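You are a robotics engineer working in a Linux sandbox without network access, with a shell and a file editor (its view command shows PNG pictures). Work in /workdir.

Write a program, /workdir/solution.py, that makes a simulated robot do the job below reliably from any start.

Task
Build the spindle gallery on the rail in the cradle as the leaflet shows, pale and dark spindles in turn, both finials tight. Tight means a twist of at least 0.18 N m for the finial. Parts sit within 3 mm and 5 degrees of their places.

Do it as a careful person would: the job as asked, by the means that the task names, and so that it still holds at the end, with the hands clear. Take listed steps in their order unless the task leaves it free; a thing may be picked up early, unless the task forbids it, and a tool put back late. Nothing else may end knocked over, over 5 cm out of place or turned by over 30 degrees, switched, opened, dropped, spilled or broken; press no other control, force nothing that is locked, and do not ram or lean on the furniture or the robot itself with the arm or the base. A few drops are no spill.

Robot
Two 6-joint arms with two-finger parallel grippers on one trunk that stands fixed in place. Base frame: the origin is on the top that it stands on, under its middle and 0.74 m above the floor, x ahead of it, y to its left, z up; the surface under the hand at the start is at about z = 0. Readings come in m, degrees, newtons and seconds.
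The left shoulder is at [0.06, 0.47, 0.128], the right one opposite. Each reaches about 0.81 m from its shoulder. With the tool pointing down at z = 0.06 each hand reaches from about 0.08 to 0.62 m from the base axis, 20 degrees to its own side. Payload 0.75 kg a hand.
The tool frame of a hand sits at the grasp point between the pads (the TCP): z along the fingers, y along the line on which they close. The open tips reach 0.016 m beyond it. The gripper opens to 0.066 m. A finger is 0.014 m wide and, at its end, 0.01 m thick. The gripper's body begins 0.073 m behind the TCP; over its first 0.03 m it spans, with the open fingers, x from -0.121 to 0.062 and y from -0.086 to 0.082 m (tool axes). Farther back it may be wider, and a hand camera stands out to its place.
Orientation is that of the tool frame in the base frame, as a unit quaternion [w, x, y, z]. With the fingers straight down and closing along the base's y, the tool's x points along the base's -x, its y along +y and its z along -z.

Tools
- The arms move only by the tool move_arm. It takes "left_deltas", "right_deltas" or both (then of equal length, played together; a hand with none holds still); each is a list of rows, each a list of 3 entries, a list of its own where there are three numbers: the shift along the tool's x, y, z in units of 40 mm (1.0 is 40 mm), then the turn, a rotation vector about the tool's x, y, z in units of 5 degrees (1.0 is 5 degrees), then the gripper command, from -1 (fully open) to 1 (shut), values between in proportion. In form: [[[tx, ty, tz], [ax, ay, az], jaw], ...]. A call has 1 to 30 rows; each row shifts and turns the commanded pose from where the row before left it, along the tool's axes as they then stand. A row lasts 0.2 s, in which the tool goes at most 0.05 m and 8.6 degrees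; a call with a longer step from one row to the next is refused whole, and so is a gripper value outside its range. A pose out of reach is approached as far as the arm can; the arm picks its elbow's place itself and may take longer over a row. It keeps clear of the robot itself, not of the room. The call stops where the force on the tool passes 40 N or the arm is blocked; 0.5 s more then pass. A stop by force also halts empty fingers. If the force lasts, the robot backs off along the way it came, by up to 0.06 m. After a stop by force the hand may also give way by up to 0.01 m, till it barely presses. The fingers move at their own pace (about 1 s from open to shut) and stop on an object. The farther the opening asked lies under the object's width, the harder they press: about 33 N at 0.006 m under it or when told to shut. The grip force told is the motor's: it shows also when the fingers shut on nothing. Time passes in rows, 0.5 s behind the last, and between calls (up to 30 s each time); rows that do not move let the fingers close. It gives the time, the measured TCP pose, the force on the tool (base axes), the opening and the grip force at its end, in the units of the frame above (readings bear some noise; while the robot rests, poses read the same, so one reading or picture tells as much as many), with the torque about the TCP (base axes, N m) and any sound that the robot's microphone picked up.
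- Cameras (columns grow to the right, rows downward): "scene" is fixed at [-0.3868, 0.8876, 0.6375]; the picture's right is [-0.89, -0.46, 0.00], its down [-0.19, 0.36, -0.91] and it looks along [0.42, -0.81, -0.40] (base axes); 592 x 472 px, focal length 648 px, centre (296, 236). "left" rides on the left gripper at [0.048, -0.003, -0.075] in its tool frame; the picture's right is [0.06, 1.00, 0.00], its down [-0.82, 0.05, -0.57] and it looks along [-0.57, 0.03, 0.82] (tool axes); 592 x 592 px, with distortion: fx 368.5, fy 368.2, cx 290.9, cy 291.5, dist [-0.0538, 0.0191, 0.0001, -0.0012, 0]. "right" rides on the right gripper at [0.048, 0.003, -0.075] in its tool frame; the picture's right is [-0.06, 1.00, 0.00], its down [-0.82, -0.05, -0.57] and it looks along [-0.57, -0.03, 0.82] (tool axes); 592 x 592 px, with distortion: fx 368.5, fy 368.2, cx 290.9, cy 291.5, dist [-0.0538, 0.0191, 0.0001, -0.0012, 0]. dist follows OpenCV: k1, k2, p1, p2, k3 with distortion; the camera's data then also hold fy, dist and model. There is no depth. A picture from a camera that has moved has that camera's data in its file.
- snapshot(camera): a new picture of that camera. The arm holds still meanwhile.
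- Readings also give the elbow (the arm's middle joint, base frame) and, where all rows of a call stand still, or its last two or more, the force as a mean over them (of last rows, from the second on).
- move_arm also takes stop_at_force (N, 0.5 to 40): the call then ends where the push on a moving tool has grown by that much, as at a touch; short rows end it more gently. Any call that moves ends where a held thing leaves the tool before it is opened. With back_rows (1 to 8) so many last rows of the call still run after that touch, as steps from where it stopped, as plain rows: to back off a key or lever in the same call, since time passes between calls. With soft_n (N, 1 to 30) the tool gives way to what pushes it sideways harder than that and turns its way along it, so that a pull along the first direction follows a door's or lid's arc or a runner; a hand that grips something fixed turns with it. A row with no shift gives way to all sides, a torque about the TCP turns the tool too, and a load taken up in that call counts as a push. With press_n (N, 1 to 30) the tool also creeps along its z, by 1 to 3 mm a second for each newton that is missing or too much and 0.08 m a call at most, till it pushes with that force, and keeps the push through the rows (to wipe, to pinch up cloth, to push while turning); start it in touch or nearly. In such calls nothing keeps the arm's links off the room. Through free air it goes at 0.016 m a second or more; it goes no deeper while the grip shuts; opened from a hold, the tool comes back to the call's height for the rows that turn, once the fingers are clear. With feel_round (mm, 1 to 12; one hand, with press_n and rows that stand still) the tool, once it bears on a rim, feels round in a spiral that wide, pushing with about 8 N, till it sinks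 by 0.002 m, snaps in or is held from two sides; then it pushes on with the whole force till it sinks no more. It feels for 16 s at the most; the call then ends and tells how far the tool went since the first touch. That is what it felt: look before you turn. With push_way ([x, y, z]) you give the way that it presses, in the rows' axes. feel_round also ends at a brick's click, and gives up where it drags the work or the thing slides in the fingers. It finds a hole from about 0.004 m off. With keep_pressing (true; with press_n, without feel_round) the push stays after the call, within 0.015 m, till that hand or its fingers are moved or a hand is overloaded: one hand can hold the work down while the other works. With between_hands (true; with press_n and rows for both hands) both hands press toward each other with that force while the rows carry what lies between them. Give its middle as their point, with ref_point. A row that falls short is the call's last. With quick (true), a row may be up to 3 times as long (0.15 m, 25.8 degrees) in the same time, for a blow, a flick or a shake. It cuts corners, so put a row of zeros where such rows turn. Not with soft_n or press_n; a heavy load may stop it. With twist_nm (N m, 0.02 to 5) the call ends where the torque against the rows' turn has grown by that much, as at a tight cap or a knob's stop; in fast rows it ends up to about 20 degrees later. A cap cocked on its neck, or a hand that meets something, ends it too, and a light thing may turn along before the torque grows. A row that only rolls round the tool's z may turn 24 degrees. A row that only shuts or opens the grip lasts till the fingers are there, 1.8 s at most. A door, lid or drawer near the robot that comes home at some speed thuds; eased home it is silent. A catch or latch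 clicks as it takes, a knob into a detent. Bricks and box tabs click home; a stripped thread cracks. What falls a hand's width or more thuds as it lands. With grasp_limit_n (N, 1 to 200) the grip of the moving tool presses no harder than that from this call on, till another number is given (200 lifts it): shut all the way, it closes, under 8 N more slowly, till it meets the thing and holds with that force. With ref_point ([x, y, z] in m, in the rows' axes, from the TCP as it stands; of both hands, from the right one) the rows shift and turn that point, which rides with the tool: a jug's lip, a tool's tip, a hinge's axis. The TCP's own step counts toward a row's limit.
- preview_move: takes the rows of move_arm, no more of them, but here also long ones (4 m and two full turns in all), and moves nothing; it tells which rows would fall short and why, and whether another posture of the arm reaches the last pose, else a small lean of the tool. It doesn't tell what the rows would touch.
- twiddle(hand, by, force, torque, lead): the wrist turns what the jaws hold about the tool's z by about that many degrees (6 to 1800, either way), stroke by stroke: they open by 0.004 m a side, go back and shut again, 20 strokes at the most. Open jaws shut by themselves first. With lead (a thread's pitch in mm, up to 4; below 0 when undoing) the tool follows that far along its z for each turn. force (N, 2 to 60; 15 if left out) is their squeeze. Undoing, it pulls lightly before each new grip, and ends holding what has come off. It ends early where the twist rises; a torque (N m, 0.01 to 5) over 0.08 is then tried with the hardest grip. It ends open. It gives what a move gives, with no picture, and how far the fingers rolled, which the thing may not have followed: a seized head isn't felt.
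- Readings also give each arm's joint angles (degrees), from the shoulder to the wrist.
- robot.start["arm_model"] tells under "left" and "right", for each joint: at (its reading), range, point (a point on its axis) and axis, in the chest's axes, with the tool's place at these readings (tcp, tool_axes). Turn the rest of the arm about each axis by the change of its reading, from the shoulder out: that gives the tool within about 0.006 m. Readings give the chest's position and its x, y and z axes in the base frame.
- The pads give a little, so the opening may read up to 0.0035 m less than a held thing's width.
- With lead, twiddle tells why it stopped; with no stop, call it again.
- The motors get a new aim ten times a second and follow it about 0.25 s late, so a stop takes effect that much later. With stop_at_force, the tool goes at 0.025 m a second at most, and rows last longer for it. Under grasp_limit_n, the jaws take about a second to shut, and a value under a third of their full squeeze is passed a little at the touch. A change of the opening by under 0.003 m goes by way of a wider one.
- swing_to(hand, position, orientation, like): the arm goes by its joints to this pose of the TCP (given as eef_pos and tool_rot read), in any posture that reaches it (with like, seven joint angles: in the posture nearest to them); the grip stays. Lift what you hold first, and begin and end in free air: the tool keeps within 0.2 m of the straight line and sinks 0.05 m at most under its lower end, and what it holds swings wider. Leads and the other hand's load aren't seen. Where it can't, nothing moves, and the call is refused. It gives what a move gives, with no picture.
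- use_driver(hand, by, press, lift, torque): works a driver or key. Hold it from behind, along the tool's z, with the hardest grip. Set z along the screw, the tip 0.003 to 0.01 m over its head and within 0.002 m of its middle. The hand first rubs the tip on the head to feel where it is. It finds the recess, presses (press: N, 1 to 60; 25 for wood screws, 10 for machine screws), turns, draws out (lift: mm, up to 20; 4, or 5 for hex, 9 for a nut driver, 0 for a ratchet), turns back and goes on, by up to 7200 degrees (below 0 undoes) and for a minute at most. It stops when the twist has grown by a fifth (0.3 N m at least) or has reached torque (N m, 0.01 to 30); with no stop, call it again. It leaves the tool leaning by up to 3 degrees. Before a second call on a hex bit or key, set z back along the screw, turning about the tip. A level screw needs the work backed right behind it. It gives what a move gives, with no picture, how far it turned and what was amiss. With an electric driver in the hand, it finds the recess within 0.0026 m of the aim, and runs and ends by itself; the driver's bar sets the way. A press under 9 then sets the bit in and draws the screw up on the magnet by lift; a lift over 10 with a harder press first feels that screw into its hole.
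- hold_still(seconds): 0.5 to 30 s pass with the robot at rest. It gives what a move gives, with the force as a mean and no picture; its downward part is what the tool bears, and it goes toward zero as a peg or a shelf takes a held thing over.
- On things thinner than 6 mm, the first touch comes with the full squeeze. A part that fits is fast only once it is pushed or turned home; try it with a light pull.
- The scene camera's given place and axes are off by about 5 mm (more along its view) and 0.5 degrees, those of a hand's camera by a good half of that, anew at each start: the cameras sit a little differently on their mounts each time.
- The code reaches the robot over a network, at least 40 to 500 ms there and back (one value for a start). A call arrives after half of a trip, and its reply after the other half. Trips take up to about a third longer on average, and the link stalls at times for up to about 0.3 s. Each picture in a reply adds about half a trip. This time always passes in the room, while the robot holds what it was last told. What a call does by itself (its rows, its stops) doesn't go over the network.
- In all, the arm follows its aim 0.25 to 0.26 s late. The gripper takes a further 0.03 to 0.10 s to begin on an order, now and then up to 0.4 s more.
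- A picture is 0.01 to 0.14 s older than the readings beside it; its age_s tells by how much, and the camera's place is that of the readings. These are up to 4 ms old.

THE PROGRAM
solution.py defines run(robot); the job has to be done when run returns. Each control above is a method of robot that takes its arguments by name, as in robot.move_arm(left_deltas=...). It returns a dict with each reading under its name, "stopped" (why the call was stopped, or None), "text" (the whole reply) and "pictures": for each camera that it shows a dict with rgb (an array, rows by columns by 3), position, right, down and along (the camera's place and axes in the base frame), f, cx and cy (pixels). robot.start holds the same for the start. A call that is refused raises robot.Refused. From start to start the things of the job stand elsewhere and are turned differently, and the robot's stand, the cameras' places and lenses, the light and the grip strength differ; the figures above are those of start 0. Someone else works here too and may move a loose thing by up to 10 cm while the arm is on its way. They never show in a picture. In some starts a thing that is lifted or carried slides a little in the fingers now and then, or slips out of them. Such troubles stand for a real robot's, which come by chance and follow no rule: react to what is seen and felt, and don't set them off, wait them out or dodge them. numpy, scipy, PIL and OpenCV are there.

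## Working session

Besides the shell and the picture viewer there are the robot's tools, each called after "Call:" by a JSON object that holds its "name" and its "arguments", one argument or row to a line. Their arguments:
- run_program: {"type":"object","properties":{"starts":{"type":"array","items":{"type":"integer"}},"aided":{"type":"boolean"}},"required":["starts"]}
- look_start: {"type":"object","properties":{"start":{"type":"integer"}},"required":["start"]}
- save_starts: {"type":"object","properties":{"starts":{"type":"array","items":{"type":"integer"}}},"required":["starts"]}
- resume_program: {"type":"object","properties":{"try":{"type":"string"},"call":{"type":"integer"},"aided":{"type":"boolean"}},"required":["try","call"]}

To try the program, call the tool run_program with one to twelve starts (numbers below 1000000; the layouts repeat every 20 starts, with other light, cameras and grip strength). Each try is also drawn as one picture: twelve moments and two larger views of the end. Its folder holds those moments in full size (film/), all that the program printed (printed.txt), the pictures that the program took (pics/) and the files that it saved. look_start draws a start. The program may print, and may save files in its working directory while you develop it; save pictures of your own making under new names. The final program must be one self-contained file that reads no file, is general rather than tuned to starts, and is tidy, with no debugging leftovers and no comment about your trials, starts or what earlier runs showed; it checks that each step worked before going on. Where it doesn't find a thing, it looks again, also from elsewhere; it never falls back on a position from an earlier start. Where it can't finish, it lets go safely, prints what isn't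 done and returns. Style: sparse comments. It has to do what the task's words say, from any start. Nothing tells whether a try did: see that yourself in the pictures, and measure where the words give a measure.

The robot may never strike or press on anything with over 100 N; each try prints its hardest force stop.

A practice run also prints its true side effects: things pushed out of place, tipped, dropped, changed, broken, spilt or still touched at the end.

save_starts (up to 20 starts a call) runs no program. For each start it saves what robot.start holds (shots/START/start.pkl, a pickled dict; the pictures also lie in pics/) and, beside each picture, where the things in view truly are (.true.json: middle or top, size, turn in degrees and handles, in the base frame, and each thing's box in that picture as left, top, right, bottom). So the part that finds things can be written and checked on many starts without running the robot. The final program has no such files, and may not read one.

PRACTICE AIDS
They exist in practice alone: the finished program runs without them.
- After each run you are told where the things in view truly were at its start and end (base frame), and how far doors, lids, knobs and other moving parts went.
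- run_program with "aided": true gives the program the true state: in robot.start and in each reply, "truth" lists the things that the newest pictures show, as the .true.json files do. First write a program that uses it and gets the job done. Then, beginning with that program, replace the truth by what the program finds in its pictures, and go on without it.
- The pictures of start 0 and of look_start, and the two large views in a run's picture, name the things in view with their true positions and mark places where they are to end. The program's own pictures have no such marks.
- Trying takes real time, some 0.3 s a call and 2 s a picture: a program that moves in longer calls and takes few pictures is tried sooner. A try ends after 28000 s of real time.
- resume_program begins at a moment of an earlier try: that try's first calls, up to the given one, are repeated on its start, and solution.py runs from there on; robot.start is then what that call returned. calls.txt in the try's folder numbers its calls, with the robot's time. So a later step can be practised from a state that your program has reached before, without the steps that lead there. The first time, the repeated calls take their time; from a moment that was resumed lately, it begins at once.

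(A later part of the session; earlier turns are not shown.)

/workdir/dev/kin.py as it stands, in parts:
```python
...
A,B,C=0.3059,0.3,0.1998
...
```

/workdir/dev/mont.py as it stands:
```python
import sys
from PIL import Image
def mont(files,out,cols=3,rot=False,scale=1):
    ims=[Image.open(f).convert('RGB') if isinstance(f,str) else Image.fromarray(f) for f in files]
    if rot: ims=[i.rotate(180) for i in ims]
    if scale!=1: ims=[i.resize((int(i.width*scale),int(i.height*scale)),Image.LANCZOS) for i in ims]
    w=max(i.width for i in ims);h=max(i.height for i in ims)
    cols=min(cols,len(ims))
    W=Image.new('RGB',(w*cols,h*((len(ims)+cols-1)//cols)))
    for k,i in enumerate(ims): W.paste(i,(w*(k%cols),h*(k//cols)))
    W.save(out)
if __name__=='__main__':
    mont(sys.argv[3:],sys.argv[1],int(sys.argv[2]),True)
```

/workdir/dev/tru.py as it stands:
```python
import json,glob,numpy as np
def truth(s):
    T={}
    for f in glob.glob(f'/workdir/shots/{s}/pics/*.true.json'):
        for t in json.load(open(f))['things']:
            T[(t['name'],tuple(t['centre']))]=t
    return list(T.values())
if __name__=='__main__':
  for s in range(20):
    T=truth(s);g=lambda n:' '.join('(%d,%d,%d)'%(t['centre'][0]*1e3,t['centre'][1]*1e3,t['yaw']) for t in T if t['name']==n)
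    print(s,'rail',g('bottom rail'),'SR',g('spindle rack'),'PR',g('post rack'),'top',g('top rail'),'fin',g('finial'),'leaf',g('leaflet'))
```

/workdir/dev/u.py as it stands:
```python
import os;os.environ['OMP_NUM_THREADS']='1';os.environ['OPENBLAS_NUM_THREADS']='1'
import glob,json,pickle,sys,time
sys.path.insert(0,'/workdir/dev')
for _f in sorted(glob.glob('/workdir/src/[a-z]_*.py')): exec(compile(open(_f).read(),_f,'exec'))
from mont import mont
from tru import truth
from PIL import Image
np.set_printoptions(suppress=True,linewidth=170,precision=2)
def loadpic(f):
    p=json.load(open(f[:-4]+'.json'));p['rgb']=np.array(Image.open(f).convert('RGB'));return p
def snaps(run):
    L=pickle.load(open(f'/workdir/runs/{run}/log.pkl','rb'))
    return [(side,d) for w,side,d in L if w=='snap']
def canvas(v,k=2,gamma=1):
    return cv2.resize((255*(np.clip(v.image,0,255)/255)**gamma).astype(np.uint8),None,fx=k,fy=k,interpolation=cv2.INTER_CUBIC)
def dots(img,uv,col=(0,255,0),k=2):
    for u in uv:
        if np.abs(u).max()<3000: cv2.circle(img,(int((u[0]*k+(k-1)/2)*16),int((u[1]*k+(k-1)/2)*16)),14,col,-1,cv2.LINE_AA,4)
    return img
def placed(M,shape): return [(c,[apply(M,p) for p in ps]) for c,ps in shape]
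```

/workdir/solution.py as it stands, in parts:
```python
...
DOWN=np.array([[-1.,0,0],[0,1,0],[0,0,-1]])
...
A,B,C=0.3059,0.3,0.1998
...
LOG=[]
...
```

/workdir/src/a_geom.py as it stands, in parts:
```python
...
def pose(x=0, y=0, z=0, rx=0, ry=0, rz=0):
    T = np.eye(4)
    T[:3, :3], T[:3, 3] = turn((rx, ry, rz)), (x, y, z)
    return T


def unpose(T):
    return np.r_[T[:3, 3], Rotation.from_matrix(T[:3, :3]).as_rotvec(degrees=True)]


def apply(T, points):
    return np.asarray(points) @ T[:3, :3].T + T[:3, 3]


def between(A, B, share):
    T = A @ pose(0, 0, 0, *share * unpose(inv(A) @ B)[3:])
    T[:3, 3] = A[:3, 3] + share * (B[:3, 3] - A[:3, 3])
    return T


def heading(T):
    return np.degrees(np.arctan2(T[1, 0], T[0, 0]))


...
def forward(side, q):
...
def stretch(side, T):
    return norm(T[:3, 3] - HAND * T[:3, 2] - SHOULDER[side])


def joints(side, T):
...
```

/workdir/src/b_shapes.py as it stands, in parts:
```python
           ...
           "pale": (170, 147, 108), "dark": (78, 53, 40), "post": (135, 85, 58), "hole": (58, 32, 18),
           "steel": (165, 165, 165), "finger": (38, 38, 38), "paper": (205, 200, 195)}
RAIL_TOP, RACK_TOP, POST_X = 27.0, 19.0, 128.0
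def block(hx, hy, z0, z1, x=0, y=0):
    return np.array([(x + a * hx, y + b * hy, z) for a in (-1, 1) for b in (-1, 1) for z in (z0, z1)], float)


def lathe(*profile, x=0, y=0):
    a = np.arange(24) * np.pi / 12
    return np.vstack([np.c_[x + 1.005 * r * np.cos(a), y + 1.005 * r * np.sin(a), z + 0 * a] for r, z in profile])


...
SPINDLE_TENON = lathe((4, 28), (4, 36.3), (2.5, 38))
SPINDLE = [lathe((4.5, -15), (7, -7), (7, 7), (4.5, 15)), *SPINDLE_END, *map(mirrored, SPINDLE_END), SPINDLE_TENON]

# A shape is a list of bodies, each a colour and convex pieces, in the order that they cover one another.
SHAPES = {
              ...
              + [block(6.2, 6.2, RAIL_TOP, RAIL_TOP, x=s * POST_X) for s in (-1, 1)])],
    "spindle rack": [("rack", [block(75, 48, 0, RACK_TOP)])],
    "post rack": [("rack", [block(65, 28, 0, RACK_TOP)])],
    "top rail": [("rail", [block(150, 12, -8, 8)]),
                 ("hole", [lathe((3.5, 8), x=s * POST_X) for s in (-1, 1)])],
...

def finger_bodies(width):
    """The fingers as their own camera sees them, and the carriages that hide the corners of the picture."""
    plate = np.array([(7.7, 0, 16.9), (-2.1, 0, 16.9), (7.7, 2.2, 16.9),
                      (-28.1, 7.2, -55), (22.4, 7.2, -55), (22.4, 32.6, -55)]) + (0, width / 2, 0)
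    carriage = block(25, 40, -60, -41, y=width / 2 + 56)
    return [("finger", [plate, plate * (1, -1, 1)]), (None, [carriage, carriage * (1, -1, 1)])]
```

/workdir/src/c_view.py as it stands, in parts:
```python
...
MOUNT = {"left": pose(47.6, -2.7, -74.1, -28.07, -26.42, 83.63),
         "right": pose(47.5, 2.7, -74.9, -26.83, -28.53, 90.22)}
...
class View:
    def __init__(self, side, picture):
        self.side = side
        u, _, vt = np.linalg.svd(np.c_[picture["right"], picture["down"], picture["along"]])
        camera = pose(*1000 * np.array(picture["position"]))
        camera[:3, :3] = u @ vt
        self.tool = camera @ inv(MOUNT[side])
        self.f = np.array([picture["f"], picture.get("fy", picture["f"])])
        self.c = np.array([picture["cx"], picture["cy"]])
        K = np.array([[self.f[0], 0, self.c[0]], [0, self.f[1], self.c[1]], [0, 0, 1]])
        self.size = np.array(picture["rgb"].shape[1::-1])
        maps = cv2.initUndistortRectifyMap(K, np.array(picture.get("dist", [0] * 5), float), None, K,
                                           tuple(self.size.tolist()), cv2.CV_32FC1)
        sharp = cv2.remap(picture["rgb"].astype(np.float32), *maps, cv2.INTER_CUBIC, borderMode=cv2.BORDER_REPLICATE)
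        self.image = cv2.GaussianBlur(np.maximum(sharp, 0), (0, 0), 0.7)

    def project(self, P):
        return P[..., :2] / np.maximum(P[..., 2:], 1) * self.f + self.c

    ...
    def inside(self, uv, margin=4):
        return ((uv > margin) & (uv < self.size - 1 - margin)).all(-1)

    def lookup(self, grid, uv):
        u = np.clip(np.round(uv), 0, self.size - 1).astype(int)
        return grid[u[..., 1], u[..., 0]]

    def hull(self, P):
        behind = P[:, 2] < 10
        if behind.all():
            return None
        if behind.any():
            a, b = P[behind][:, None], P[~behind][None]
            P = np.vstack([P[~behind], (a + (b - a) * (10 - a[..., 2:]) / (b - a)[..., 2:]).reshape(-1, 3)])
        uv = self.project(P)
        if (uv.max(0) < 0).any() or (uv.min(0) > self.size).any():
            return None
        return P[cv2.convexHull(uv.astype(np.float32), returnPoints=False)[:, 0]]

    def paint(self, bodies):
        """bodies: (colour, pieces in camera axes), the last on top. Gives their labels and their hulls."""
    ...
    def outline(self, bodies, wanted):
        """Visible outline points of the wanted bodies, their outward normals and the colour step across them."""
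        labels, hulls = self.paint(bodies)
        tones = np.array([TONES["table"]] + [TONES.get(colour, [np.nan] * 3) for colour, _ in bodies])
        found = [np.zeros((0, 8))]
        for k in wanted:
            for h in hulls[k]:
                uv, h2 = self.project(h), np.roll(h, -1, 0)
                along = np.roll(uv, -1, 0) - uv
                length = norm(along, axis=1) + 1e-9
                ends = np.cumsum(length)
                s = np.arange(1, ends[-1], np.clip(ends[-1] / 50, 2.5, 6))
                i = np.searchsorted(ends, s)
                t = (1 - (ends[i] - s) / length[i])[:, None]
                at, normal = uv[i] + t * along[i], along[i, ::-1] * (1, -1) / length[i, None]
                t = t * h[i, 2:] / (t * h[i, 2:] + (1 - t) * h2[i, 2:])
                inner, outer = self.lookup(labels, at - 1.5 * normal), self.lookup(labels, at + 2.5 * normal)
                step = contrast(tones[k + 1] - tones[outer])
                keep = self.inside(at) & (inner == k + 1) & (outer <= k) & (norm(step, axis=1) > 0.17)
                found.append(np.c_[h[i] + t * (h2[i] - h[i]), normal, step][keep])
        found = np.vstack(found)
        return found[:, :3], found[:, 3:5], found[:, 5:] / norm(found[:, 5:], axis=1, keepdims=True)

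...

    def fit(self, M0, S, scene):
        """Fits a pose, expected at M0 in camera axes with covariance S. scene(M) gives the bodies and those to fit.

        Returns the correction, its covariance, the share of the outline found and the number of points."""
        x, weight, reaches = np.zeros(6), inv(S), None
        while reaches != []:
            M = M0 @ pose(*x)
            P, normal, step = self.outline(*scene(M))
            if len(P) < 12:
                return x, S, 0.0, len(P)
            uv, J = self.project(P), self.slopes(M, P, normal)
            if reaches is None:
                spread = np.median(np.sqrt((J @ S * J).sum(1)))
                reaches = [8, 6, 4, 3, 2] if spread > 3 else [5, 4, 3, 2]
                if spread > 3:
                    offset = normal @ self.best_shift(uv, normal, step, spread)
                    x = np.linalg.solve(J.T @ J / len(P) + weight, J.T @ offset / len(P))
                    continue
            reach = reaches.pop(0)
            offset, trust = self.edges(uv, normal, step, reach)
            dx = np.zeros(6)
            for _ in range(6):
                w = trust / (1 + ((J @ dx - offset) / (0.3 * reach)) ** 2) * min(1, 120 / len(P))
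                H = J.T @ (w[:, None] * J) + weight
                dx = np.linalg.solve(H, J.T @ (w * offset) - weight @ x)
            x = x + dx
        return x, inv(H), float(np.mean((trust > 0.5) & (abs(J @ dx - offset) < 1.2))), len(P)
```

View /workdir/pics/m.png

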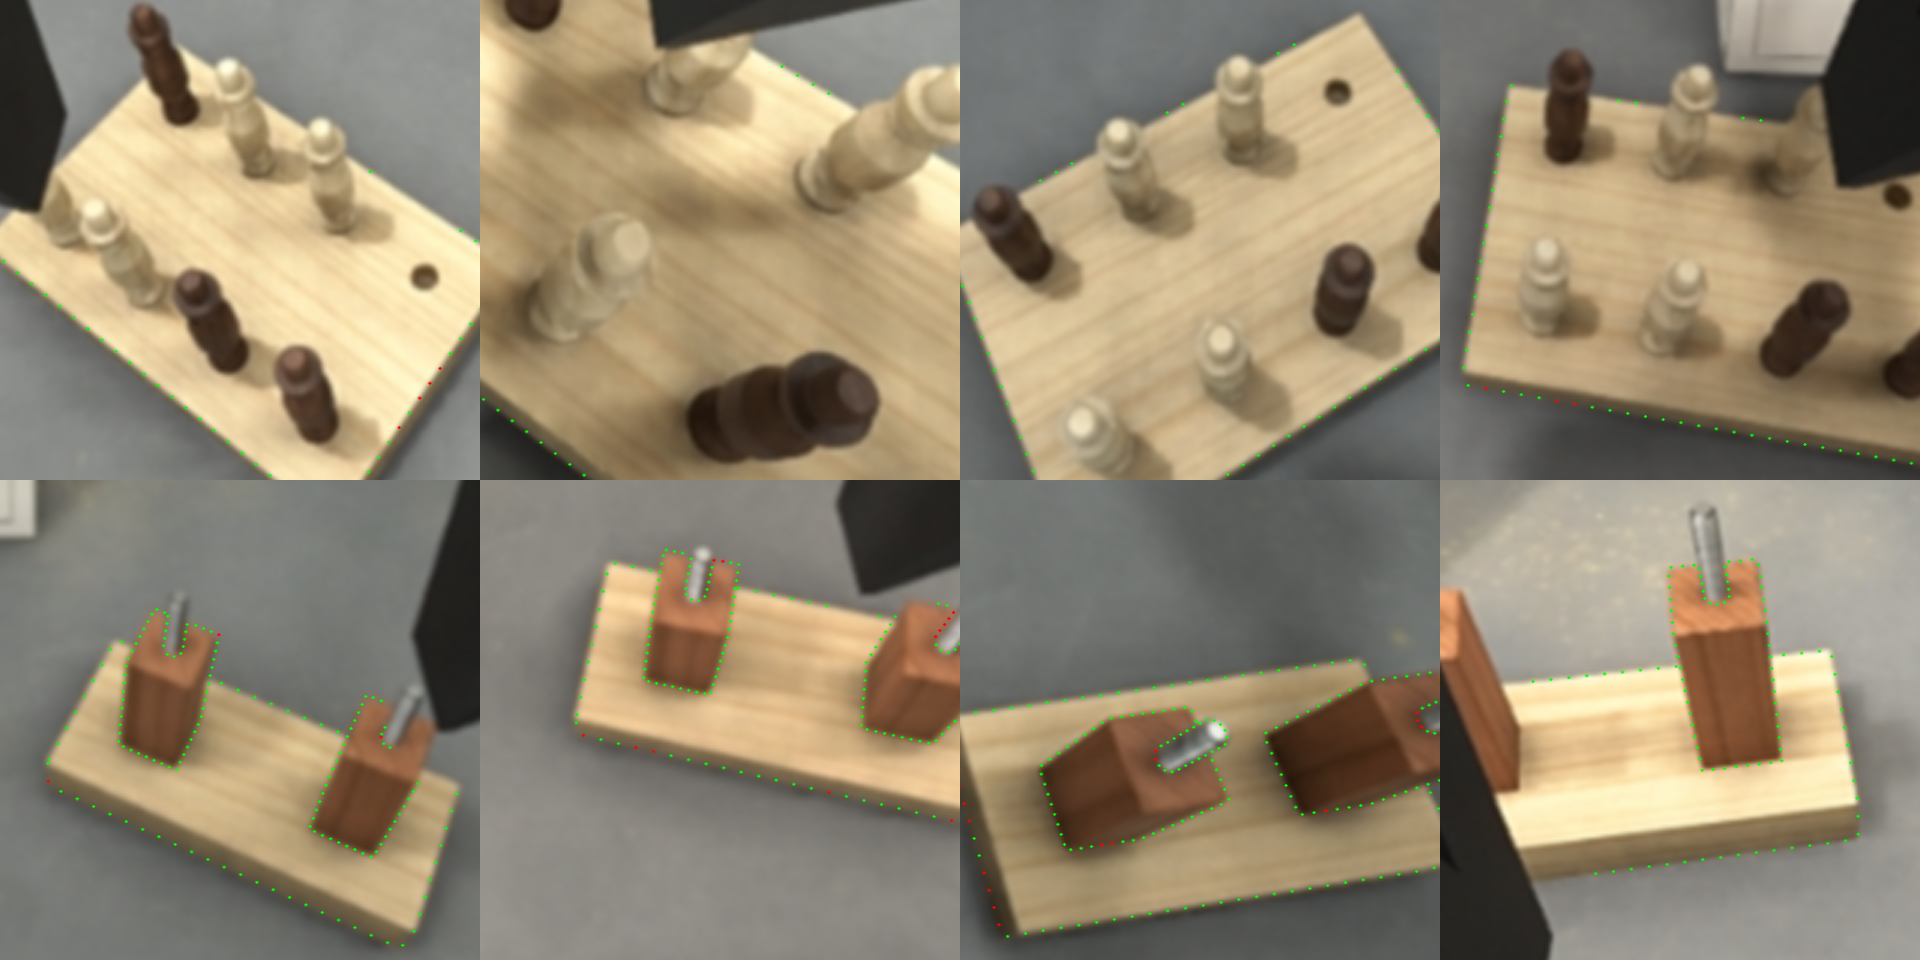

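```bash
cd /workdir; python - <<'E'
s=open('src/b_shapes.py').read()
a=s.index('# A shape is a list');b=s.index('def finger_bodies')
s=s[:a]+'''SPINDLE_PLACES = [pose(x, y, 47) for x in (-54, -18, 18, 54) for y in (-28, 28)]
POST_PLACES = [pose(x, 0, 54) for x in (-35, 35)]


def slab(colour, hx, hy, z0, z1):
    return [(colour + " side", [block(hx, hy, z0, z1)]), (colour, [block(hx, hy, z1, z1)])]


def holes(z, places, radius=None):
    return ("hole", [lathe((radius, z), x=x, y=y) if radius else block(6.2, 6.2, z, z, x, y) for x, y in places])


# A shape is a list of bodies, each a colour and convex pieces, in the order that they cover one another.
SHAPES = {
    "rail": [*slab("cradle", 172, 34.2, 0, 17.3), *slab("rail", 150, 17, 17.3, RAIL_TOP),
             holes(RAIL_TOP, [(30 * i, 0) for i in range(-3, 4)], 4.1), holes(RAIL_TOP, [(-POST_X, 0), (POST_X, 0)])],
    "spindle rack": [*slab("rack", 75, 48, 0, RACK_TOP), holes(RACK_TOP, [T[:2, 3] for T in SPINDLE_PLACES], 4.3)],
    "post rack": [*slab("rack", 65, 28, 0, RACK_TOP), holes(RACK_TOP, [T[:2, 3] for T in POST_PLACES])],
    "top rail": [*slab("rail", 150, 12, -8, 8), holes(8, [(-POST_X, 0), (POST_X, 0)], 3.5)],
    "leaflet": [(None, [np.array([(x, y, z) for x in (-215, 215) for y, z in ((0, 0), (134, 265), (193, 0))])])],
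    "post": [("post", [block(11, 11, -35, 21)]), ("steel", [lathe((3, 21), (3, 47), (2.2, 48))])],
    "spindle": [(None, SPINDLE)],
    "pale": [("pale", SPINDLE)],
    "dark": [("dark", SPINDLE)],
    "finial": [("dark", [lathe((10, -18), (10, -15), (7, -12)), lathe((7, -10), (14, -5), (14, 5), (3, 18))])],
}


def moved(T, bodies):
    return [(colour, [apply(T, piece) for piece in pieces]) for colour, pieces in bodies]


'''+s[b:]
s=s.replace('''"paper": (205, 200, 195)}''','''"rail side": (115, 70, 48), "rack side": (125, 105, 75),
           "cradle side": (52, 35, 33)}''').replace("SPINDLE_TENON]\n\nSPINDLE_PL","SPINDLE_TENON]\nSPINDLE_PL")
open('src/b_shapes.py','w').write(s)
s=open('src/c_view.py').read()
s=s.replace("2.5, 6))","2.5, 4.5))").replace("        self.tool = camera @ inv(MOUNT[side])\n","        self.tool = camera @ inv(MOUNT[side])\n        self.q, self.width, self.camera = joints(side, self.tool), width, camera\n").replace("def __init__(self, side, picture):","def __init__(self, side, picture, width=66):")
s=s.replace('''    def hull(self, P):''','''    def tones(self, hidden):
        """Log colours over the table's own: brightness, redness and warmth."""
        tone = np.log(cv2.GaussianBlur(self.image, (0, 0), 0.8) + 10)
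        free = tone[::4, ::4][~hidden[::4, ::4]]
        warmth = free[:, 0] - free[:, 2]
        tone -= np.median(free[warmth <= np.percentile(warmth, 50)], 0) if len(free) else 0
        return tone.mean(-1), tone[..., 0] - tone[..., 1], tone[..., 0] - tone[..., 2]

    def hull(self, P):''')
s=s.replace("def fit(self, M0, S, scene):","def fit(self, M0, S, scene, widest=20):").replace("spread = np.median(np.sqrt((J @ S * J).sum(1)))","spread = min(widest, np.median(np.sqrt((J @ S * J).sum(1))))")
open('src/c_view.py','w').write(s)
E
cat > src/d_world.py <<'E'
# ---------------------------------------------------------------- the map

ON_TABLE = (40, 40, 0.2, 0.15, 0.15, 20)
IN_HOLE = (0.1, 0.1, 0.1, 0.2, 0.2, 0.3)
FIT_FLOOR = np.diag([0.08, 0.08, 0.08, 0.08, 0.08, 0.05]) ** 2
PLAY = np.array([0.15, 0.2, 0.25, 0.4, 0.4, 0.35])
CELL, CELLS, MAP_MIDDLE = 2.5, 500, np.array([250.0, -40.0])


class Unknown:
    """Six numbers of the map's joint estimate."""

    def __init__(self, world, spread=(0,) * 6):
        self.world, self.at = world, np.arange(6) + len(world.x)
        world.x, world.P = np.pad(world.x, (0, 6)), np.pad(world.P, (0, 6))
        self.loosen(spread)

    @property
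    def value(self):
        return self.world.x[self.at]

    def loosen(self, spread):
        self.world.P[self.at, self.at] += np.square(spread)

    def fade(self, keep, spread):
        self.world.x[self.at] *= keep
        self.world.P[self.at] *= np.reshape(keep, (-1, 1))
        self.world.P[:, self.at] *= keep
        self.loosen(spread)


class Thing(Unknown):
    def __init__(self, world, kind):
        super().__init__(world)
        self.kind, self.parent, self.base = kind, None, None
        world.things.append(self)

    def put(self, parent, T, spread):
        self.parent, self.base = parent, T
        self.fade(0, spread)

    def lose(self):
        self.parent = self.base = None

    def chain(self):
        return [self] + (self.parent.chain() if self.parent else [])

    @property
    def known(self):
        return self.base is not None and (not isinstance(self.parent, Thing) or self.parent.known)

    @property
    def held(self):
        return isinstance(self.parent, Hand)

    @property
    def local(self):
        return self.base @ pose(*self.value)

    @property
    def place(self):
        return self.parent.place @ self.local if self.parent else self.local

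    @property
    def layer(self):
        if self.held:
            return 5
        if self.kind in ("post", "spindle", "pale", "dark"):
            return 1
        if self.kind == "top rail":
            return 2 if self.parent else 0
        return (3 if self.parent else 1) if self.kind == "finial" else 0


class Hand:
    """Where a hand and its camera truly are: lasting joint errors, passing ones, and the camera's seat."""

    def __init__(self, world, side):
        self.world, self.side, self.q, self.last_seen = world, side, np.zeros(6), np.zeros(6)
        self.bias = Unknown(world, (0.5, 0.8, 1.0, 2.5, 2.5, 3.0))
        self.play = Unknown(world, PLAY)
        self.eye = Unknown(world, (2, 2, 4, 0.3, 0.3, 0.3))
        world.hands[side] = self

    def chain(self):
        return [self.bias, self.play]

    @property
    def error(self):
        return self.bias.value + self.play.value

    @property
    def place(self):
        return forward(self.side, self.q + self.error)

    @property
    def mount(self):
        return MOUNT[self.side] @ pose(*self.eye.value)

    def camera(self, view):
        return forward(self.side, view.q + self.error) @ self.mount

    def advance(self, q):
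        travel = abs(q - self.last_seen)
        keep = 0.995 * np.exp(-0.5 * ((travel + 0.3 * travel.max()) / 12) ** 2)
        self.play.fade(keep, PLAY * np.sqrt(1 - keep ** 2))
        self.bias.loosen(np.full(6, 0.015 * np.sqrt(travel[1:5].max())))
        self.last_seen = q


class World:
    def __init__(self):
        self.x, self.P, self.things, self.hands = np.zeros(0), np.zeros((0, 0)), [], {}

    def bodies(self, view, target=None, M=None):
        """All that the view should show, and which bodies belong to the target, drawn at M."""
        hand = self.hands[view.side]
        to_camera = inv(hand.camera(view))
        drawn = [(4, 0, False, [(None, p) for _, p in moved(inv(hand.mount), finger_bodies(view.width))])]
        for thing in self.things:
            if thing.known:
                member = target in thing.chain()
                T = (M @ inv(target.place) if member else to_camera) @ thing.place
                far = np.inf if thing.kind == "leaflet" else norm(T[:3, 3])
                drawn.append((thing.layer, -far, member, moved(T, SHAPES[thing.kind])))
        if target and target.held:
            drawn[0] = (4, 0, False, moved(inv(hand.mount), finger_bodies(view.width)))
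        drawn = [(member, body) for _, _, member, shape in sorted(drawn, key=lambda d: d[:2]) for body in shape]
        return [body for _, body in drawn], [k for k, (member, body) in enumerate(drawn) if member and body[0]]

    def measure(self, view, unknowns, relative, scene, least=0.6, widest=20):
        """Fits an outline and, if enough of it is there, corrects the map. Gives the share found, None if unseen."""
        at = np.unique(np.concatenate([u.at for u in unknowns]))
        M0, J = relative(), np.zeros((6, len(self.x)))
        for i in at:
            self.x[i] += 0.01
            J[:, i] = unpose(inv(M0) @ relative()) / 0.01
            self.x[i] -= 0.01
        S = J @ self.P @ J.T + FIT_FLOOR
        step, after, share, count = view.fit(M0, S, scene, widest)
        if count < 20:
            return None
        if step @ np.linalg.solve(S, step) > 50:
            return 0.0
        if share >= least:
            gain = self.P @ J.T @ inv(S)
            self.x += gain @ step
            self.P -= gain @ (S - after) @ gain.T
        return share

    def observe(self, view, thing, **options):
        hand = self.hands[view.side]
        share = self.measure(view, [*hand.chain(), hand.eye, *thing.chain()],
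                             lambda: inv(hand.camera(view)) @ thing.place,
                             lambda M: self.bodies(view, thing, M), **options)
        view.camera = hand.camera(view)
        return share

    def calibrate(self, view):
        hand = self.hands[view.side]
        return self.measure(view, [hand.eye], lambda: inv(hand.mount),
                            lambda M: (moved(M, finger_bodies(view.width)), [0]), least=0.7)

    def in_sight(self, view, thing):
        M = inv(self.hands[view.side].camera(view)) @ thing.place
        return len(view.outline(*self.bodies(view, thing, M))[0])

    def stuffs(self, view):
        """Which pixels show what stuff, leaving out those that known things explain."""
        hand = self.hands[view.side]
        bodies = moved(inv(view.camera) @ hand.camera(view), self.bodies(view)[0][:0])
        bodies += moved(inv(hand.mount), finger_bodies(view.width))
        for thing in self.things:
            if thing.known:
                bodies += moved(inv(hand.mount) @ thing.local if thing.parent is hand
                                else inv(view.camera) @ thing.place, SHAPES[thing.kind])
        hidden = view.paint([(None, [piece for _, pieces in bodies for piece in pieces])])[0] > 0
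        light, red, warm = view.tones(hidden)
        wood, reddish = warm > 0.16, red > 0.45 * warm
        return {"seen": ~hidden,
                "rack": wood & ~reddish & (light > -0.5),
                "rail": wood & reddish & (light > -0.45),
                "dark": (warm > 0.22) & reddish & (light < -0.3),
                "paper": ~wood & (light > 0.25),
                "bare": ~wood & (light < 0.3)}

    def search(self, views, height, patches, step=4, turns=180):
        """Poses on the table at which patches (stuff, x, y, half length, half width, weight) match best."""
        axis = (np.arange(CELLS) - CELLS / 2) * CELL
        grid = np.stack([*np.meshgrid(axis + MAP_MIDDLE[0], axis + MAP_MIDDLE[1]), np.full((CELLS, CELLS), height)], -1)
        maps = {name: np.zeros((CELLS, CELLS), np.float32) for name in {"seen", *(p[0] for p in patches)}}
        for view in views:
            P = apply(inv(view.camera), grid)
            uv, stuffs = view.project(P), self.stuffs(view)
            weight = (view.inside(uv) & (P[..., 2] > 30) & view.lookup(stuffs["seen"], uv)) * (300 / norm(P, axis=-1)) ** 6
            for name in maps:
                maps[name] += weight * view.lookup(stuffs[name], uv)
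        seen = maps.pop("seen") + 0.004
        maps = {name: (value + 0.4 * 0.004) / seen for name, value in maps.items()}
        best, best_yaw = np.zeros((CELLS, CELLS), np.float32), np.zeros((CELLS, CELLS))
        for yaw in range(0, turns, step):
            A = cv2.getRotationMatrix2D((CELLS / 2, CELLS / 2), yaw, 1)
            turned = {name: cv2.warpAffine(value, A, (CELLS, CELLS)) for name, value in maps.items()}
            score = np.ones((CELLS, CELLS), np.float32)
            for name, x, y, hx, hy, weight in patches:
                mean = cv2.blur(turned[name], (2 * round(hx / CELL) + 1, 2 * round(hy / CELL) + 1))
                score *= np.roll(0.1 + 0.9 * np.maximum(mean, 0), (-round(y / CELL), -round(x / CELL)), (0, 1)) ** weight
            score = cv2.warpAffine(score, A, (CELLS, CELLS), flags=cv2.WARP_INVERSE_MAP | cv2.INTER_LINEAR)
            best_yaw[score > best] = yaw
            best = np.maximum(best, score)
        best[(abs(grid[..., 0] - 280) > 370) | (abs(grid[..., 1]) > 570)] = 0
        found = []
        for _ in range(4):
            i = np.unravel_index(best.argmax(), best.shape)
            found.append((float(best[i]), pose(*grid[i][:2], rz=best_yaw[i])))
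            best[norm(grid[..., :2] - grid[i][:2], axis=-1) < 30] = 0
        return found


def framed(stuff, hx, hy, gap, weight=0.25):
    """Patches for a box of one stuff with bare table round it."""
    return [(stuff, 0, 0, hx, hy, 1),
            *[("bare", s * (hx + gap), 0, 4, hy, weight) for s in (-1, 1)],
            *[("bare", 0, s * (hy + gap), hx, 4, weight) for s in (-1, 1)]]


# For each thing that is searched for: the height of its top, its patches, the height of its origin.
PATTERNS = {
    "rail": (RAIL_TOP, framed("rail", 150, 16, 36, 0.1), 0),
    "spindle rack": (RACK_TOP, framed("rack", 74, 47, 14), 0),
    "post rack": (RACK_TOP, framed("rack", 64, 27, 14), 0),
    "top rail": (16, framed("rail", 149, 11, 12), 8),
    "finial": (18, framed("dark", 8, 8, 20), 18),
    "leaflet": (0, [("paper", 0, 14, 208, 12, 1), ("bare", 0, -9, 208, 7, 0.5),
                    ("bare", -225, 6, 12, 8, 0.2), ("bare", 225, 6, 12, 8, 0.2)], 0),
}


E
cat > dev/t.py <<'E'
exec(open('dev/u.py').read())
for run in sorted(glob.glob('runs/007_*')):
    st=int(run.split('start')[1]);T=truth(st%20);W=World();H={s:Hand(W,s) for s in('left','right')};t0=time.time()
    V=[View(s,loadpic(f)) for s in H for f in sorted(glob.glob(f'{run}/pics/*{s}.png'))[1:6]]
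    cal=[W.calibrate(v) for v in V]
    for v in V: v.camera=H[v.side].camera(v)
    print(st,'cal',np.array(cal,float).round(1),H['left'].eye.value,H['right'].eye.value)
    for k in PATTERNS:
        t=[np.r_[np.array(t['centre'][:2])*1e3,t['yaw']].round().astype(int).tolist() for t in T if t['name']=={'rail':'bottom rail'}.get(k,k)]
        side={'spindle rack':'left','post rack':'right','finial':'right'}.get(k)
        F=W.search([v for v in V if v.side==side or not side],*PATTERNS[k][:2],turns=360 if k=='leaflet' else 4 if k=='finial' else 180)
        print('   ',k,t,[(round(s,2),int(M[0,3]),int(M[1,3]),round(heading(M))) for s,M in F[:3]])
    print(time.time()-t0)
    if st==26:break
E
python dev/t.py
```

```text
22 cal [0.9 1.  1.  0.9 1.  1.  1.  1.  1.  1. ] [-1.68  1.88  0.76  0.02  0.13 -0.08] [-1.06 -3.59  1.9  -0.13 -0.1  -0.  ]
    rail [[340, -88, -90]] [(0.85, 335, -90, 88), (0.78, 332, -120, 88), (0.73, 335, -60, 96)]
    spindle rack [[261, 214, -122]] [(0.87, 262, 215, 56), (0.52, 262, 185, 152), (0.52, 282, 237, 112)]
    post rack [[390, -401, -117]] [(0.66, 367, -405, 60), (0.48, 250, 147, 0), (0.47, 220, 145, 164)]
    top rail [[458, -119, -85]] [(0.65, 442, -147, 96), (0.5, 442, -117, 96), (0.49, 445, -192, 88)]
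    finial [[221, -450, 32], [168, -274, 161]] [(0.99, 157, -290, 0), (0.86, 205, -455, 0), (0.49, 415, -17, 0)]
    leaflet [[603, -117, -91]] [(0.85, 497, -142, -92), (0.79, 502, -112, -96), (0.79, 495, -172, -92)]
13.295101165771484
24 cal [0.9 0.9 1.  0.9 0.9 1.  1.  1.  1.  0.9] [-0.82  1.   -1.29  0.08  0.2  -0.09] [ 1.99 -0.92  1.06 -0.2   0.1  -0.16]
    rail [[290, -38, -90]] [(0.8, 300, -52, 96), (0.73, 297, -22, 104), (0.68, 312, -80, 92)]
    spindle rack [[259, 280, -51]] [(0.77, 237, 267, 128), (0.53, 217, 290, 8), (0.5, 257, 245, 8)]
    post rack [[218, -329, -59]] [(0.61, 235, -332, 116), (0.44, 222, -305, 128), (0.41, 247, -360, 104)]
    top rail [[389, -61, -92]] [(0.48, 410, -102, 88), (0.46, 410, -67, 88), (0.45, 302, -12, 108)]
    finial [[181, -166, 109], [428, -401, -25]] [(0.97, 200, -162, 0), (0.85, 445, -412, 0), (0.41, 192, -422, 0)]
    leaflet [[539, -35, -94]] [(0.56, 480, -37, -96), (0.56, 452, -50, -80), (0.54, 500, -15, -104)]
15.142677307128906
26 cal [0.5 0.5 0.5 0.5 0.6 1.  1.  1.  1.  0.9] [0. 0. 0. 0. 0. 0.] [ 1.13  0.02  7.69  0.04 -0.07  0.13]
    rail [[190, -38, -90]] [(0.82, 175, -37, 92), (0.74, 175, -7, 100), (0.68, 170, -67, 104)]
    spindle rack [[80, 283, -98]] [(0.84, 55, 292, 80), (0.5, 570, 435, 152), (0.49, 50, 262, 24)]
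    post rack [[184, -311, -85]] [(0.65, 167, -307, 92), (0.43, 75, 230, 164), (0.42, 45, 235, 172)]
    top rail [[292, -83, -106]] [(0.7, 277, -85, 76), (0.6, 272, -115, 72), (0.53, 262, -147, 72)]
    finial [[20, -287, 35], [284, -465, 27]] [(0.99, 7, -285, 0), (0.98, 275, -457, 0), (0.39, 185, -422, 0)]
    leaflet [[462, -62, -89]] [(0.71, 352, -70, -84), (0.62, 352, -100, -84), (0.6, 350, -40, -88)]
14.110989809036255
```

```bash
cd /workdir; cat > dev/t.py <<'E'
exec(open('dev/u.py').read())
def tool(d,side):
    q=d[side+'_tool_rot'];T=np.eye(4);T[:3,:3]=Rotation.from_quat([*q[1:],q[0]]).as_matrix();T[:3,3]=np.array(d[side+'_eef_pos'])*1e3;return T
def jac(s,q):
    T=forward(s,q);J=[]
    for e in np.eye(6):
        U=forward(s,q+e*.01);J.append(np.r_[(U[:3,3]-T[:3,3])/1e3/np.radians(.01),Rotation.from_matrix(U[:3,:3]@T[:3,:3].T).as_rotvec()/np.radians(.01)])
    return np.array(J).T
for f in sorted(glob.glob('runs/007_*/log.pkl')):
  for side in ('left','right'):
    X=[];Y=[]
    for w,s,d in pickle.load(open(f,'rb')):
        if w.startswith('lag') and s==side:
            o=d['o'];q=joints(s,tool(o,s));C=np.eye(4);C[:3,:3]=d['cR'];C[:3,3]=d['cp']*1e3
            X.append(joints(s,C)-q);Y.append(jac(s,q).T@np.r_[o[s+'_ft_force'],o[s+'_ft_torque']])
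    if X:
        X=np.array(X).reshape(5,4,6);Y=np.array(Y).reshape(5,4,6);sg=np.array([1,1,-1,-1])[None,:,None]
        print(f[9:16],side[0],'K Nm/deg',(Y*sg).mean((0,1))/(X*sg).mean((0,1)),'half tau',(Y*sg).mean((0,1)),'mean tau',Y.mean((0,1)),'sd',(Y-Y.mean(1,keepdims=True)-sg*(Y*sg).mean(1,keepdims=True)).std((0,1)))
E
python dev/t.py
```

```text
start24 l K Nm/deg [-0.3  -0.85 -1.88 -0.59 -0.26 -0.08] half tau [-0.06 -0.88 -0.68 -0.09 -0.08 -0.02] mean tau [ 0.03  0.05 -0.13  0.02 -0.16  0.  ] sd [0.18 0.19 0.28 0.09 0.17 0.02]
start24 r K Nm/deg [-0.3  -1.11 -1.98 -1.03 -0.8  -0.04] half tau [-0.06 -1.05 -1.01 -0.09 -0.18 -0.01] mean tau [-0.05  0.18  0.06 -0.01 -0.05 -0.  ] sd [0.16 0.15 0.3  0.09 0.25 0.01]
start26 l K Nm/deg [-1.14 -0.71 -2.81 -0.83  0.01 -0.28] half tau [-0.12 -0.8  -0.5  -0.12  0.01 -0.02] mean tau [-0.04  0.22 -0.01 -0.03 -0.13 -0.01] sd [0.11 0.19 0.19 0.06 0.11 0.01]
start26 r K Nm/deg [-0.58 -0.87 -2.72 -1.46 -0.23 -0.06] half tau [-0.12 -0.94 -0.77 -0.1  -0.09 -0.01] mean tau [-0.01  0.18  0.03 -0.   -0.08  0.  ] sd [0.19 0.14 0.15 0.09 0.07 0.01]
start30 l K Nm/deg [-1.76 -0.97 -2.13 -0.89 -1.26 -0.18] half tau [-0.18 -0.95 -0.96 -0.15 -0.26 -0.02] mean tau [-0.05  0.18  0.13 -0.03  0.01  0.01] sd [0.08 0.17 0.17 0.03 0.13 0.02]
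start30 r K Nm/deg [-0.53 -0.76 -1.95 -0.69 -0.16 -0.07] half tau [-0.07 -0.79 -0.66 -0.09 -0.04 -0.01] mean tau [ 0.02  0.17 -0.   -0.   -0.09  0.  ] sd [0.21 0.25 0.46 0.11 0.31 0.01]
start32 l K Nm/deg [-0.76 -0.91 -2.22 -0.67 -0.26 -0.11] half tau [-0.12 -0.88 -0.73 -0.14 -0.06 -0.01] mean tau [-0.05  0.13 -0.1  -0.03 -0.16 -0.  ] sd [0.12 0.13 0.11 0.07 0.09 0.02]
start32 r K Nm/deg [-0.48 -0.83 -1.17 -0.83  0.16 -0.1 ] half tau [-0.07 -0.86 -0.51 -0.09  0.04 -0.02] mean tau [-0.05  0.15 -0.06 -0.01 -0.14  0.  ] sd [0.13 0.11 0.18 0.08 0.13 0.01]
start35 l K Nm/deg [-0.84 -0.74 -1.78 -0.67 -0.08 -0.11] half tau [-0.12 -0.75 -0.58 -0.11 -0.02 -0.01] mean tau [-0.12  0.12 -0.07 -0.04 -0.14  0.01] sd [0.14 0.14 0.26 0.07 0.18 0.01]
start35 r K Nm/deg [-0.58 -0.77 -1.53 -0.91 -0.1  -0.1 ] half tau [-0.11 -0.8  -0.61 -0.13 -0.02 -0.02] mean tau [ 0.01  0.06 -0.13  0.   -0.15 -0.01] sd [0.07 0.29 0.4  0.05 0.27 0.02]
start37 l K Nm/deg [-0.66 -0.72 -2.26 -0.66 -0.04 -0.03] half tau [-0.08 -0.81 -0.56 -0.08 -0.01 -0.  ] mean tau [-0.02  0.11 -0.1  -0.   -0.16 -0.  ] sd [0.18 0.18 0.24 0.1  0.14 0.01]
start37 r K Nm/deg [-0.6  -0.77 -1.74 -0.61 -0.05 -0.05] half tau [-0.09 -0.88 -0.69 -0.09 -0.01 -0.01] mean tau [ 0.04  0.07 -0.12  0.03 -0.16 -0.01] sd [0.14 0.2  0.37 0.06 0.28 0.02]
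start39 l K Nm/deg [-1.11 -0.88 -1.6  -0.62 -0.42 -0.09] half tau [-0.11 -0.82 -0.7  -0.1  -0.12 -0.01] mean tau [ 0.04  0.16  0.01  0.02 -0.11 -0.  ] sd [0.08 0.12 0.21 0.08 0.15 0.01]
start39 r K Nm/deg [-0.03 -0.72 -3.05 -0.34 -0.21 -0.07] half tau [-0.   -0.84 -0.67 -0.05 -0.08 -0.01] mean tau [-0.08  0.21 -0.02 -0.03 -0.18  0.  ] sd [0.09 0.11 0.1  0.05 0.09 0.02]
```

```bash
cd /workdir; cat > src/e_arm.py <<'E'
# ---------------------------------------------------------------- the arms

FULL_OPENING, LONGEST = 66.0, 592.0
STIFFNESS = np.array([1.4, 1.4, 1.4, 0.7, 0.5, 0.17])  # N m a degree
LOWEST, HIGHEST = np.array([-170, -85, 0, -165, 5, -168]), np.array([170, 78, 160, 165, 122, 168])


def reachable(side, T, longest=LONGEST):
    q = joints(side, T)
    return 130 < stretch(side, T) <= longest and bool(((q >= LOWEST) & (q <= HIGHEST)).all())


def within_reach(side, T):
    """T, drawn toward the shoulder if it lies too far out."""
    w = T[:3, 3] - HAND * T[:3, 2] - SHOULDER[side]
    share = np.sqrt(max(LONGEST ** 2 - w[2] ** 2, 0)) / norm(w[:2])
    return pose(*(min(share, 1) - 1) * w[:2]) @ T


def path(side, A, B, step):
    """Poses on a straight line from A to B, eased at both ends, that turn the way the joints can."""
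    qa, qb = joints(side, A), joints(side, B)
    count = int(np.ceil(1.2 * max(norm(B[:3, 3] - A[:3, 3]) / step, abs(qb - qa).max() / 7, 0.5)))
    poses = []
    for t in np.arange(1, count + 1) / count:
        share = t - 0.08 * np.sin(2 * np.pi * t)
        T = forward(side, qa + share * (qb - qa))
        T[:3, 3] = A[:3, 3] + share * (B[:3, 3] - A[:3, 3])
        poses.append(within_reach(side, T))
    return poses


class Arm(Hand):
    """Keeps track of the commanded pose and leads it by the joints' friction and sag."""

    def __init__(self, robot, world, side):
        super().__init__(world, side)
        self.robot, self.shift, self.jaw = robot, np.zeros(3), -1.0
        self.read(robot.start)
        self.resync()

    def read(self, reply):
        w, *xyz = reply[self.side + "_tool_rot"]
        self.reading = pose(*1000 * np.array(reply[self.side + "_eef_pos"]))
        self.reading[:3, :3] = Rotation.from_quat([*xyz, w]).as_matrix()
        self.q = joints(self.side, pose(*self.shift) @ self.reading)
        self.width = 1000 * reply[self.side + "_width"]
        self.reply = reply

    def lag(self, q):
        radius = norm(forward(self.side, q)[:2, 3] - SHOULDER[self.side][:2]) / 1000
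        sag = np.array([0, 0.46 - 3.65 * radius, -0.38, 0.06, -0.07, 0])
        return sag + self.slack * [0.17, 0.35 + 1.9 * radius, 0.4, 0.14, 0.28, 0.17]

    def resync(self):
        """After a call that has moved the commanded pose by itself."""
        self.slack, self.sure = np.zeros(6), False
        self.command = self.q.copy()

    def send(self, commands, **options):
        rows, last = [], forward(self.side, self.command)
        for q in commands:
            T = forward(self.side, q)
            step = unpose(inv(last) @ T)
            count = int(max(norm(step[:3]) / 45, norm(step[3:]) / 8)) + 1
            for share in 1 / np.arange(count, 0, -1):
                ahead = between(last, T, share)
                step, last = unpose(inv(last) @ ahead), ahead
                rows.append([(step[:3] / 40).tolist(), (step[3:] / 5).tolist(), self.jaw])
        self.command = commands[-1]
        for i in range(0, len(rows), 30):
            self.read(self.robot.move_arm(**{self.side + "_deltas": rows[i:i + 30]}, **options))
            if self.reply["stopped"]:
                self.resync()
                return False
        return True

    def move(self, *goals, step=30, push=None):
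        """Through true poses of the tool. With push (N, base axes) it ends in touch with something."""
        commands, q, here = [], self.q, self.place
        for goal in goals:
            for T in path(self.side, here, within_reach(self.side, goal), step):
                ahead = joints(self.side, T) - self.error
                self.slack = np.clip(self.slack + (ahead - q) / 0.06, -1, 1)
                q, here = ahead, T
                commands.append(q + self.lag(q))
        if push is not None:
            commands += [commands[-1] + share * self.give(q, push) for share in (0.25, 0.5, 0.75, 1, 1)]
        done = self.send(commands)
        if done and push is None:
            self.command = self.command + (0.7 if self.sure else 1) * (self.q - q)
            self.sure = True
        return done

    def give(self, q, force):
        """How far the joints give under a force at the tool."""
        p = forward(self.side, q)[:3, 3]
        lever = np.array([forward(self.side, q + 0.01 * e)[:3, 3] - p for e in np.eye(6)]) / np.radians(10)
        return lever @ force / STIFFNESS

    def grip(self, width, **options):
        self.jaw = float(np.clip(1 - 2 * width / FULL_OPENING, -1, 1))
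        self.send([self.command], **options)

    def look(self):
        picture = self.robot.snapshot(camera=self.side)["pictures"][self.side]
        view = View(self.side, picture, self.width)
        self.shift += 0.25 * (view.tool[:3, 3] - self.reading[:3, 3] - self.shift)
        self.q = view.q
        self.advance(view.q)
        view.camera = self.camera(view)
        return view


E
cat > dev/k1.py <<'E'
import pickle
def run(robot):
    W=World();L=Arm(robot,W,'left');R=Arm(robot,W,'right');LOG=[]
    for a,s in ((L,1),(R,-1)):
        a.move(pose(z=60)@a.place,pose(250,s*250,280)@DOWN)
        for g in (pose(250,s*250,270)@DOWN,pose(200,s*250,200)@DOWN,pose(300,s*250,200)@DOWN,pose(300,s*250,190)@DOWN,pose(301,s*250,185)@DOWN,pose(300,s*251,181)@DOWN,pose(300,s*251,220)@DOWN):
            a.move(g);print(a.side,(a.place-g)[:3,3].round(1),unpose(inv(g)@a.place)[3:].round(1))
    a=R;a.grip(0)
    for T in (pose(150,-200,16,rz=60)@DOWN,pose(140,-10,14,rz=80)@pose(ry=-35)@DOWN):
        a.move(pose(z=150)@T,pose(z=25)@T);a.move(pose(z=15)@T)
        for z in (0,-5,-10,-20,-30):
            a.move(pose(z=z)@T,push=np.zeros(3));LOG.append((a.q,a.command,a.reply));print(z,a.place[:3,3].round(1),a.reply['right_ft_force'],(a.command-a.q).round(2))
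        q0=a.command.copy()
        for j,d in ((0,.8),(2,1),(3,1.5),(4,1.5),(5,2)):
            for s in (1,-1):
                a.send([q0+s*d*np.eye(6)[j]]*2);LOG.append((a.q,a.command,a.reply))
        a.move(pose(z=150)@T)
    pickle.dump(LOG,open('log.pkl','wb'))
E
cat src/[a-e]_*.py dev/k1.py > solution.py
```

```text
(no output)
```

Call:
{"name": "run_program", "arguments": {
  "starts": [1]
}}

```text
start 1: the program ran to its end; ended at 77 s after 53 calls; force stops 6, the hardest at 58 N; side effects: none; picture: runs/008_start1/film.png
truly, at the start (base frame, m): top rail middle [0.319, -0.037, 0.008], turned -91.0 degrees; pale spindle middle [0.203, 0.267, 0.047], turned -57.0 degrees; dark spindle middle [0.242, 0.207, 0.047], turned -57.0 degrees; pale spindle middle [0.222, 0.237, 0.047], turned -57.0 degrees; dark spindle middle [0.261, 0.177, 0.047], turned -57.0 degrees; pale spindle middle [0.289, 0.237, 0.047], turned -57.0 degrees; dark spindle middle [0.25, 0.298, 0.047], turned -57.0 degrees; pale spindle middle [0.269, 0.268, 0.047], turned -57.0 degrees; corner post middle [0.266, -0.328, 0.054], turned -94.0 degrees; corner post middle [0.261, -0.398, 0.054], turned -94.0 degrees; finial middle [0.351, -0.261, 0.018], turned -21.0 degrees; finial middle [0.38, -0.339, 0.018], turned 8.0 degrees; leaflet middle [0.492, -0.085, 0.133], turned -92.0 degrees; bottom rail middle [0.24, -0.088, 0.018], turned -90.0 degrees; spindle rack middle [0.255, 0.237, 0.01], turned -57.0 degrees; post rack middle [0.263, -0.363, 0.01], turned -94.0 degrees
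truly, at the end (base frame, m): top rail middle [0.319, -0.037, 0.008], turned -91.0 degrees; pale spindle middle [0.203, 0.267, 0.047], turned -57.0 degrees; dark spindle middle [0.242, 0.207, 0.047], turned -57.0 degrees; pale spindle middle [0.222, 0.237, 0.047], turned -57.0 degrees; dark spindle middle [0.261, 0.177, 0.047], turned -57.0 degrees; pale spindle middle [0.289, 0.237, 0.047], turned -57.0 degrees; dark spindle middle [0.25, 0.298, 0.047], turned -57.0 degrees; pale spindle middle [0.269, 0.268, 0.047], turned -57.0 degrees; corner post middle [0.266, -0.328, 0.054], turned -94.0 degrees; corner post middle [0.261, -0.398, 0.054], turned -94.0 degrees; finial middle [0.351, -0.261, 0.018], turned -21.0 degrees; finial middle [0.38, -0.339, 0.018], turned 8.0 degrees; bottom rail middle [0.24, -0.088, 0.018], turned -90.0 degrees; spindle rack middle [0.255, 0.237, 0.01], turned -57.0 degrees; leaflet middle [0.492, -0.085, 0.133], turned -92.0 degrees; post rack middle [0.263, -0.363, 0.01], turned -94.0 degrees
left [ 0.3 -1.2 -1.7] [-0.1  0.5  0.1]
left [-0.7 -0.2  2. ] [-0.1 -0.1  0. ]
left [ 1.3  0.  -1.2] [-0.1  0.  -0.2]
left [ 0.7 -0.3  1.1] [-0.1 -0.1 -0. ]
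left [-0.2  0.7 -1.9] [0.  0.3 0. ]
left [-0.8  0.8  1.4] [ 0.2 -0.5  0.1]
left [-0.1  0.  -0.8] [ 0.1 -0.1  0. ]
right [ 1.1 -1.4  0.3] [0.  0.3 0.1]
right [ 1.4  0.2 -0.4] [ 0.1  0.  -0.2]
right [-2.3  0.7 -4.1] [ 0.2 -0.1 -0.2]
right [0.5 0.9 1.1] [-0.   0.2  0.3]
right [0.5 0.1 0.1] [-0.2  0.  -0.1]
right [ 0.6 -0.9 -0.2] [ 0.  -0.2 -0.1]
right [-1.6 -0.7 -1.2] [ 0.3  0.2 -0.1]
0 [ 149.2 -200.6   16.5] [0.4, 0.8, 2.2] [ 0.16  0.33  0.12  0.   -0.81 -0.05]
-5 [ 149.1 -200.7   16.3] [-3.7, -7.3, 32.0] [ 0.11  1.19  0.28 -0.29 -1.65  0.3 ]
-10 [ 147.6 -199.6   16.4] [0.1, 0.3, -0.2] [0. 0. 0. 0. 0. 0.]
-20 [ 148.3 -199.6   16.4] [-0.6, -1.5, 5.1] [0. 0. 0. 0. 0. 0.]
-30 [ 148.1 -199.5   16.4] [0.7, -0.8, 5.4] [0. 0. 0. 0. 0. 0.]
0 [140.4  -8.5  20.4] [-3.0, -7.7, 18.8] [-0.09  0.77  0.03 -0.84 -0.35  0.83]
-5 [140.7  -7.4  20.7] [-3.3, -12.5, 23.4] [ 0.13  1.44  0.02 -0.93 -0.42  0.64]
-10 [140.6  -6.7  20.5] [-0.2, 0.8, 0.3] [0. 0. 0. 0. 0. 0.]
-20 [141.6  -4.1  20.6] [0.2, 2.1, 1.6] [0. 0. 0. 0. 0. 0.]
-30 [141.9  -1.6  20.4] [0.1, 2.1, 0.3] [0. 0. 0. 0. 0. 0.]
```

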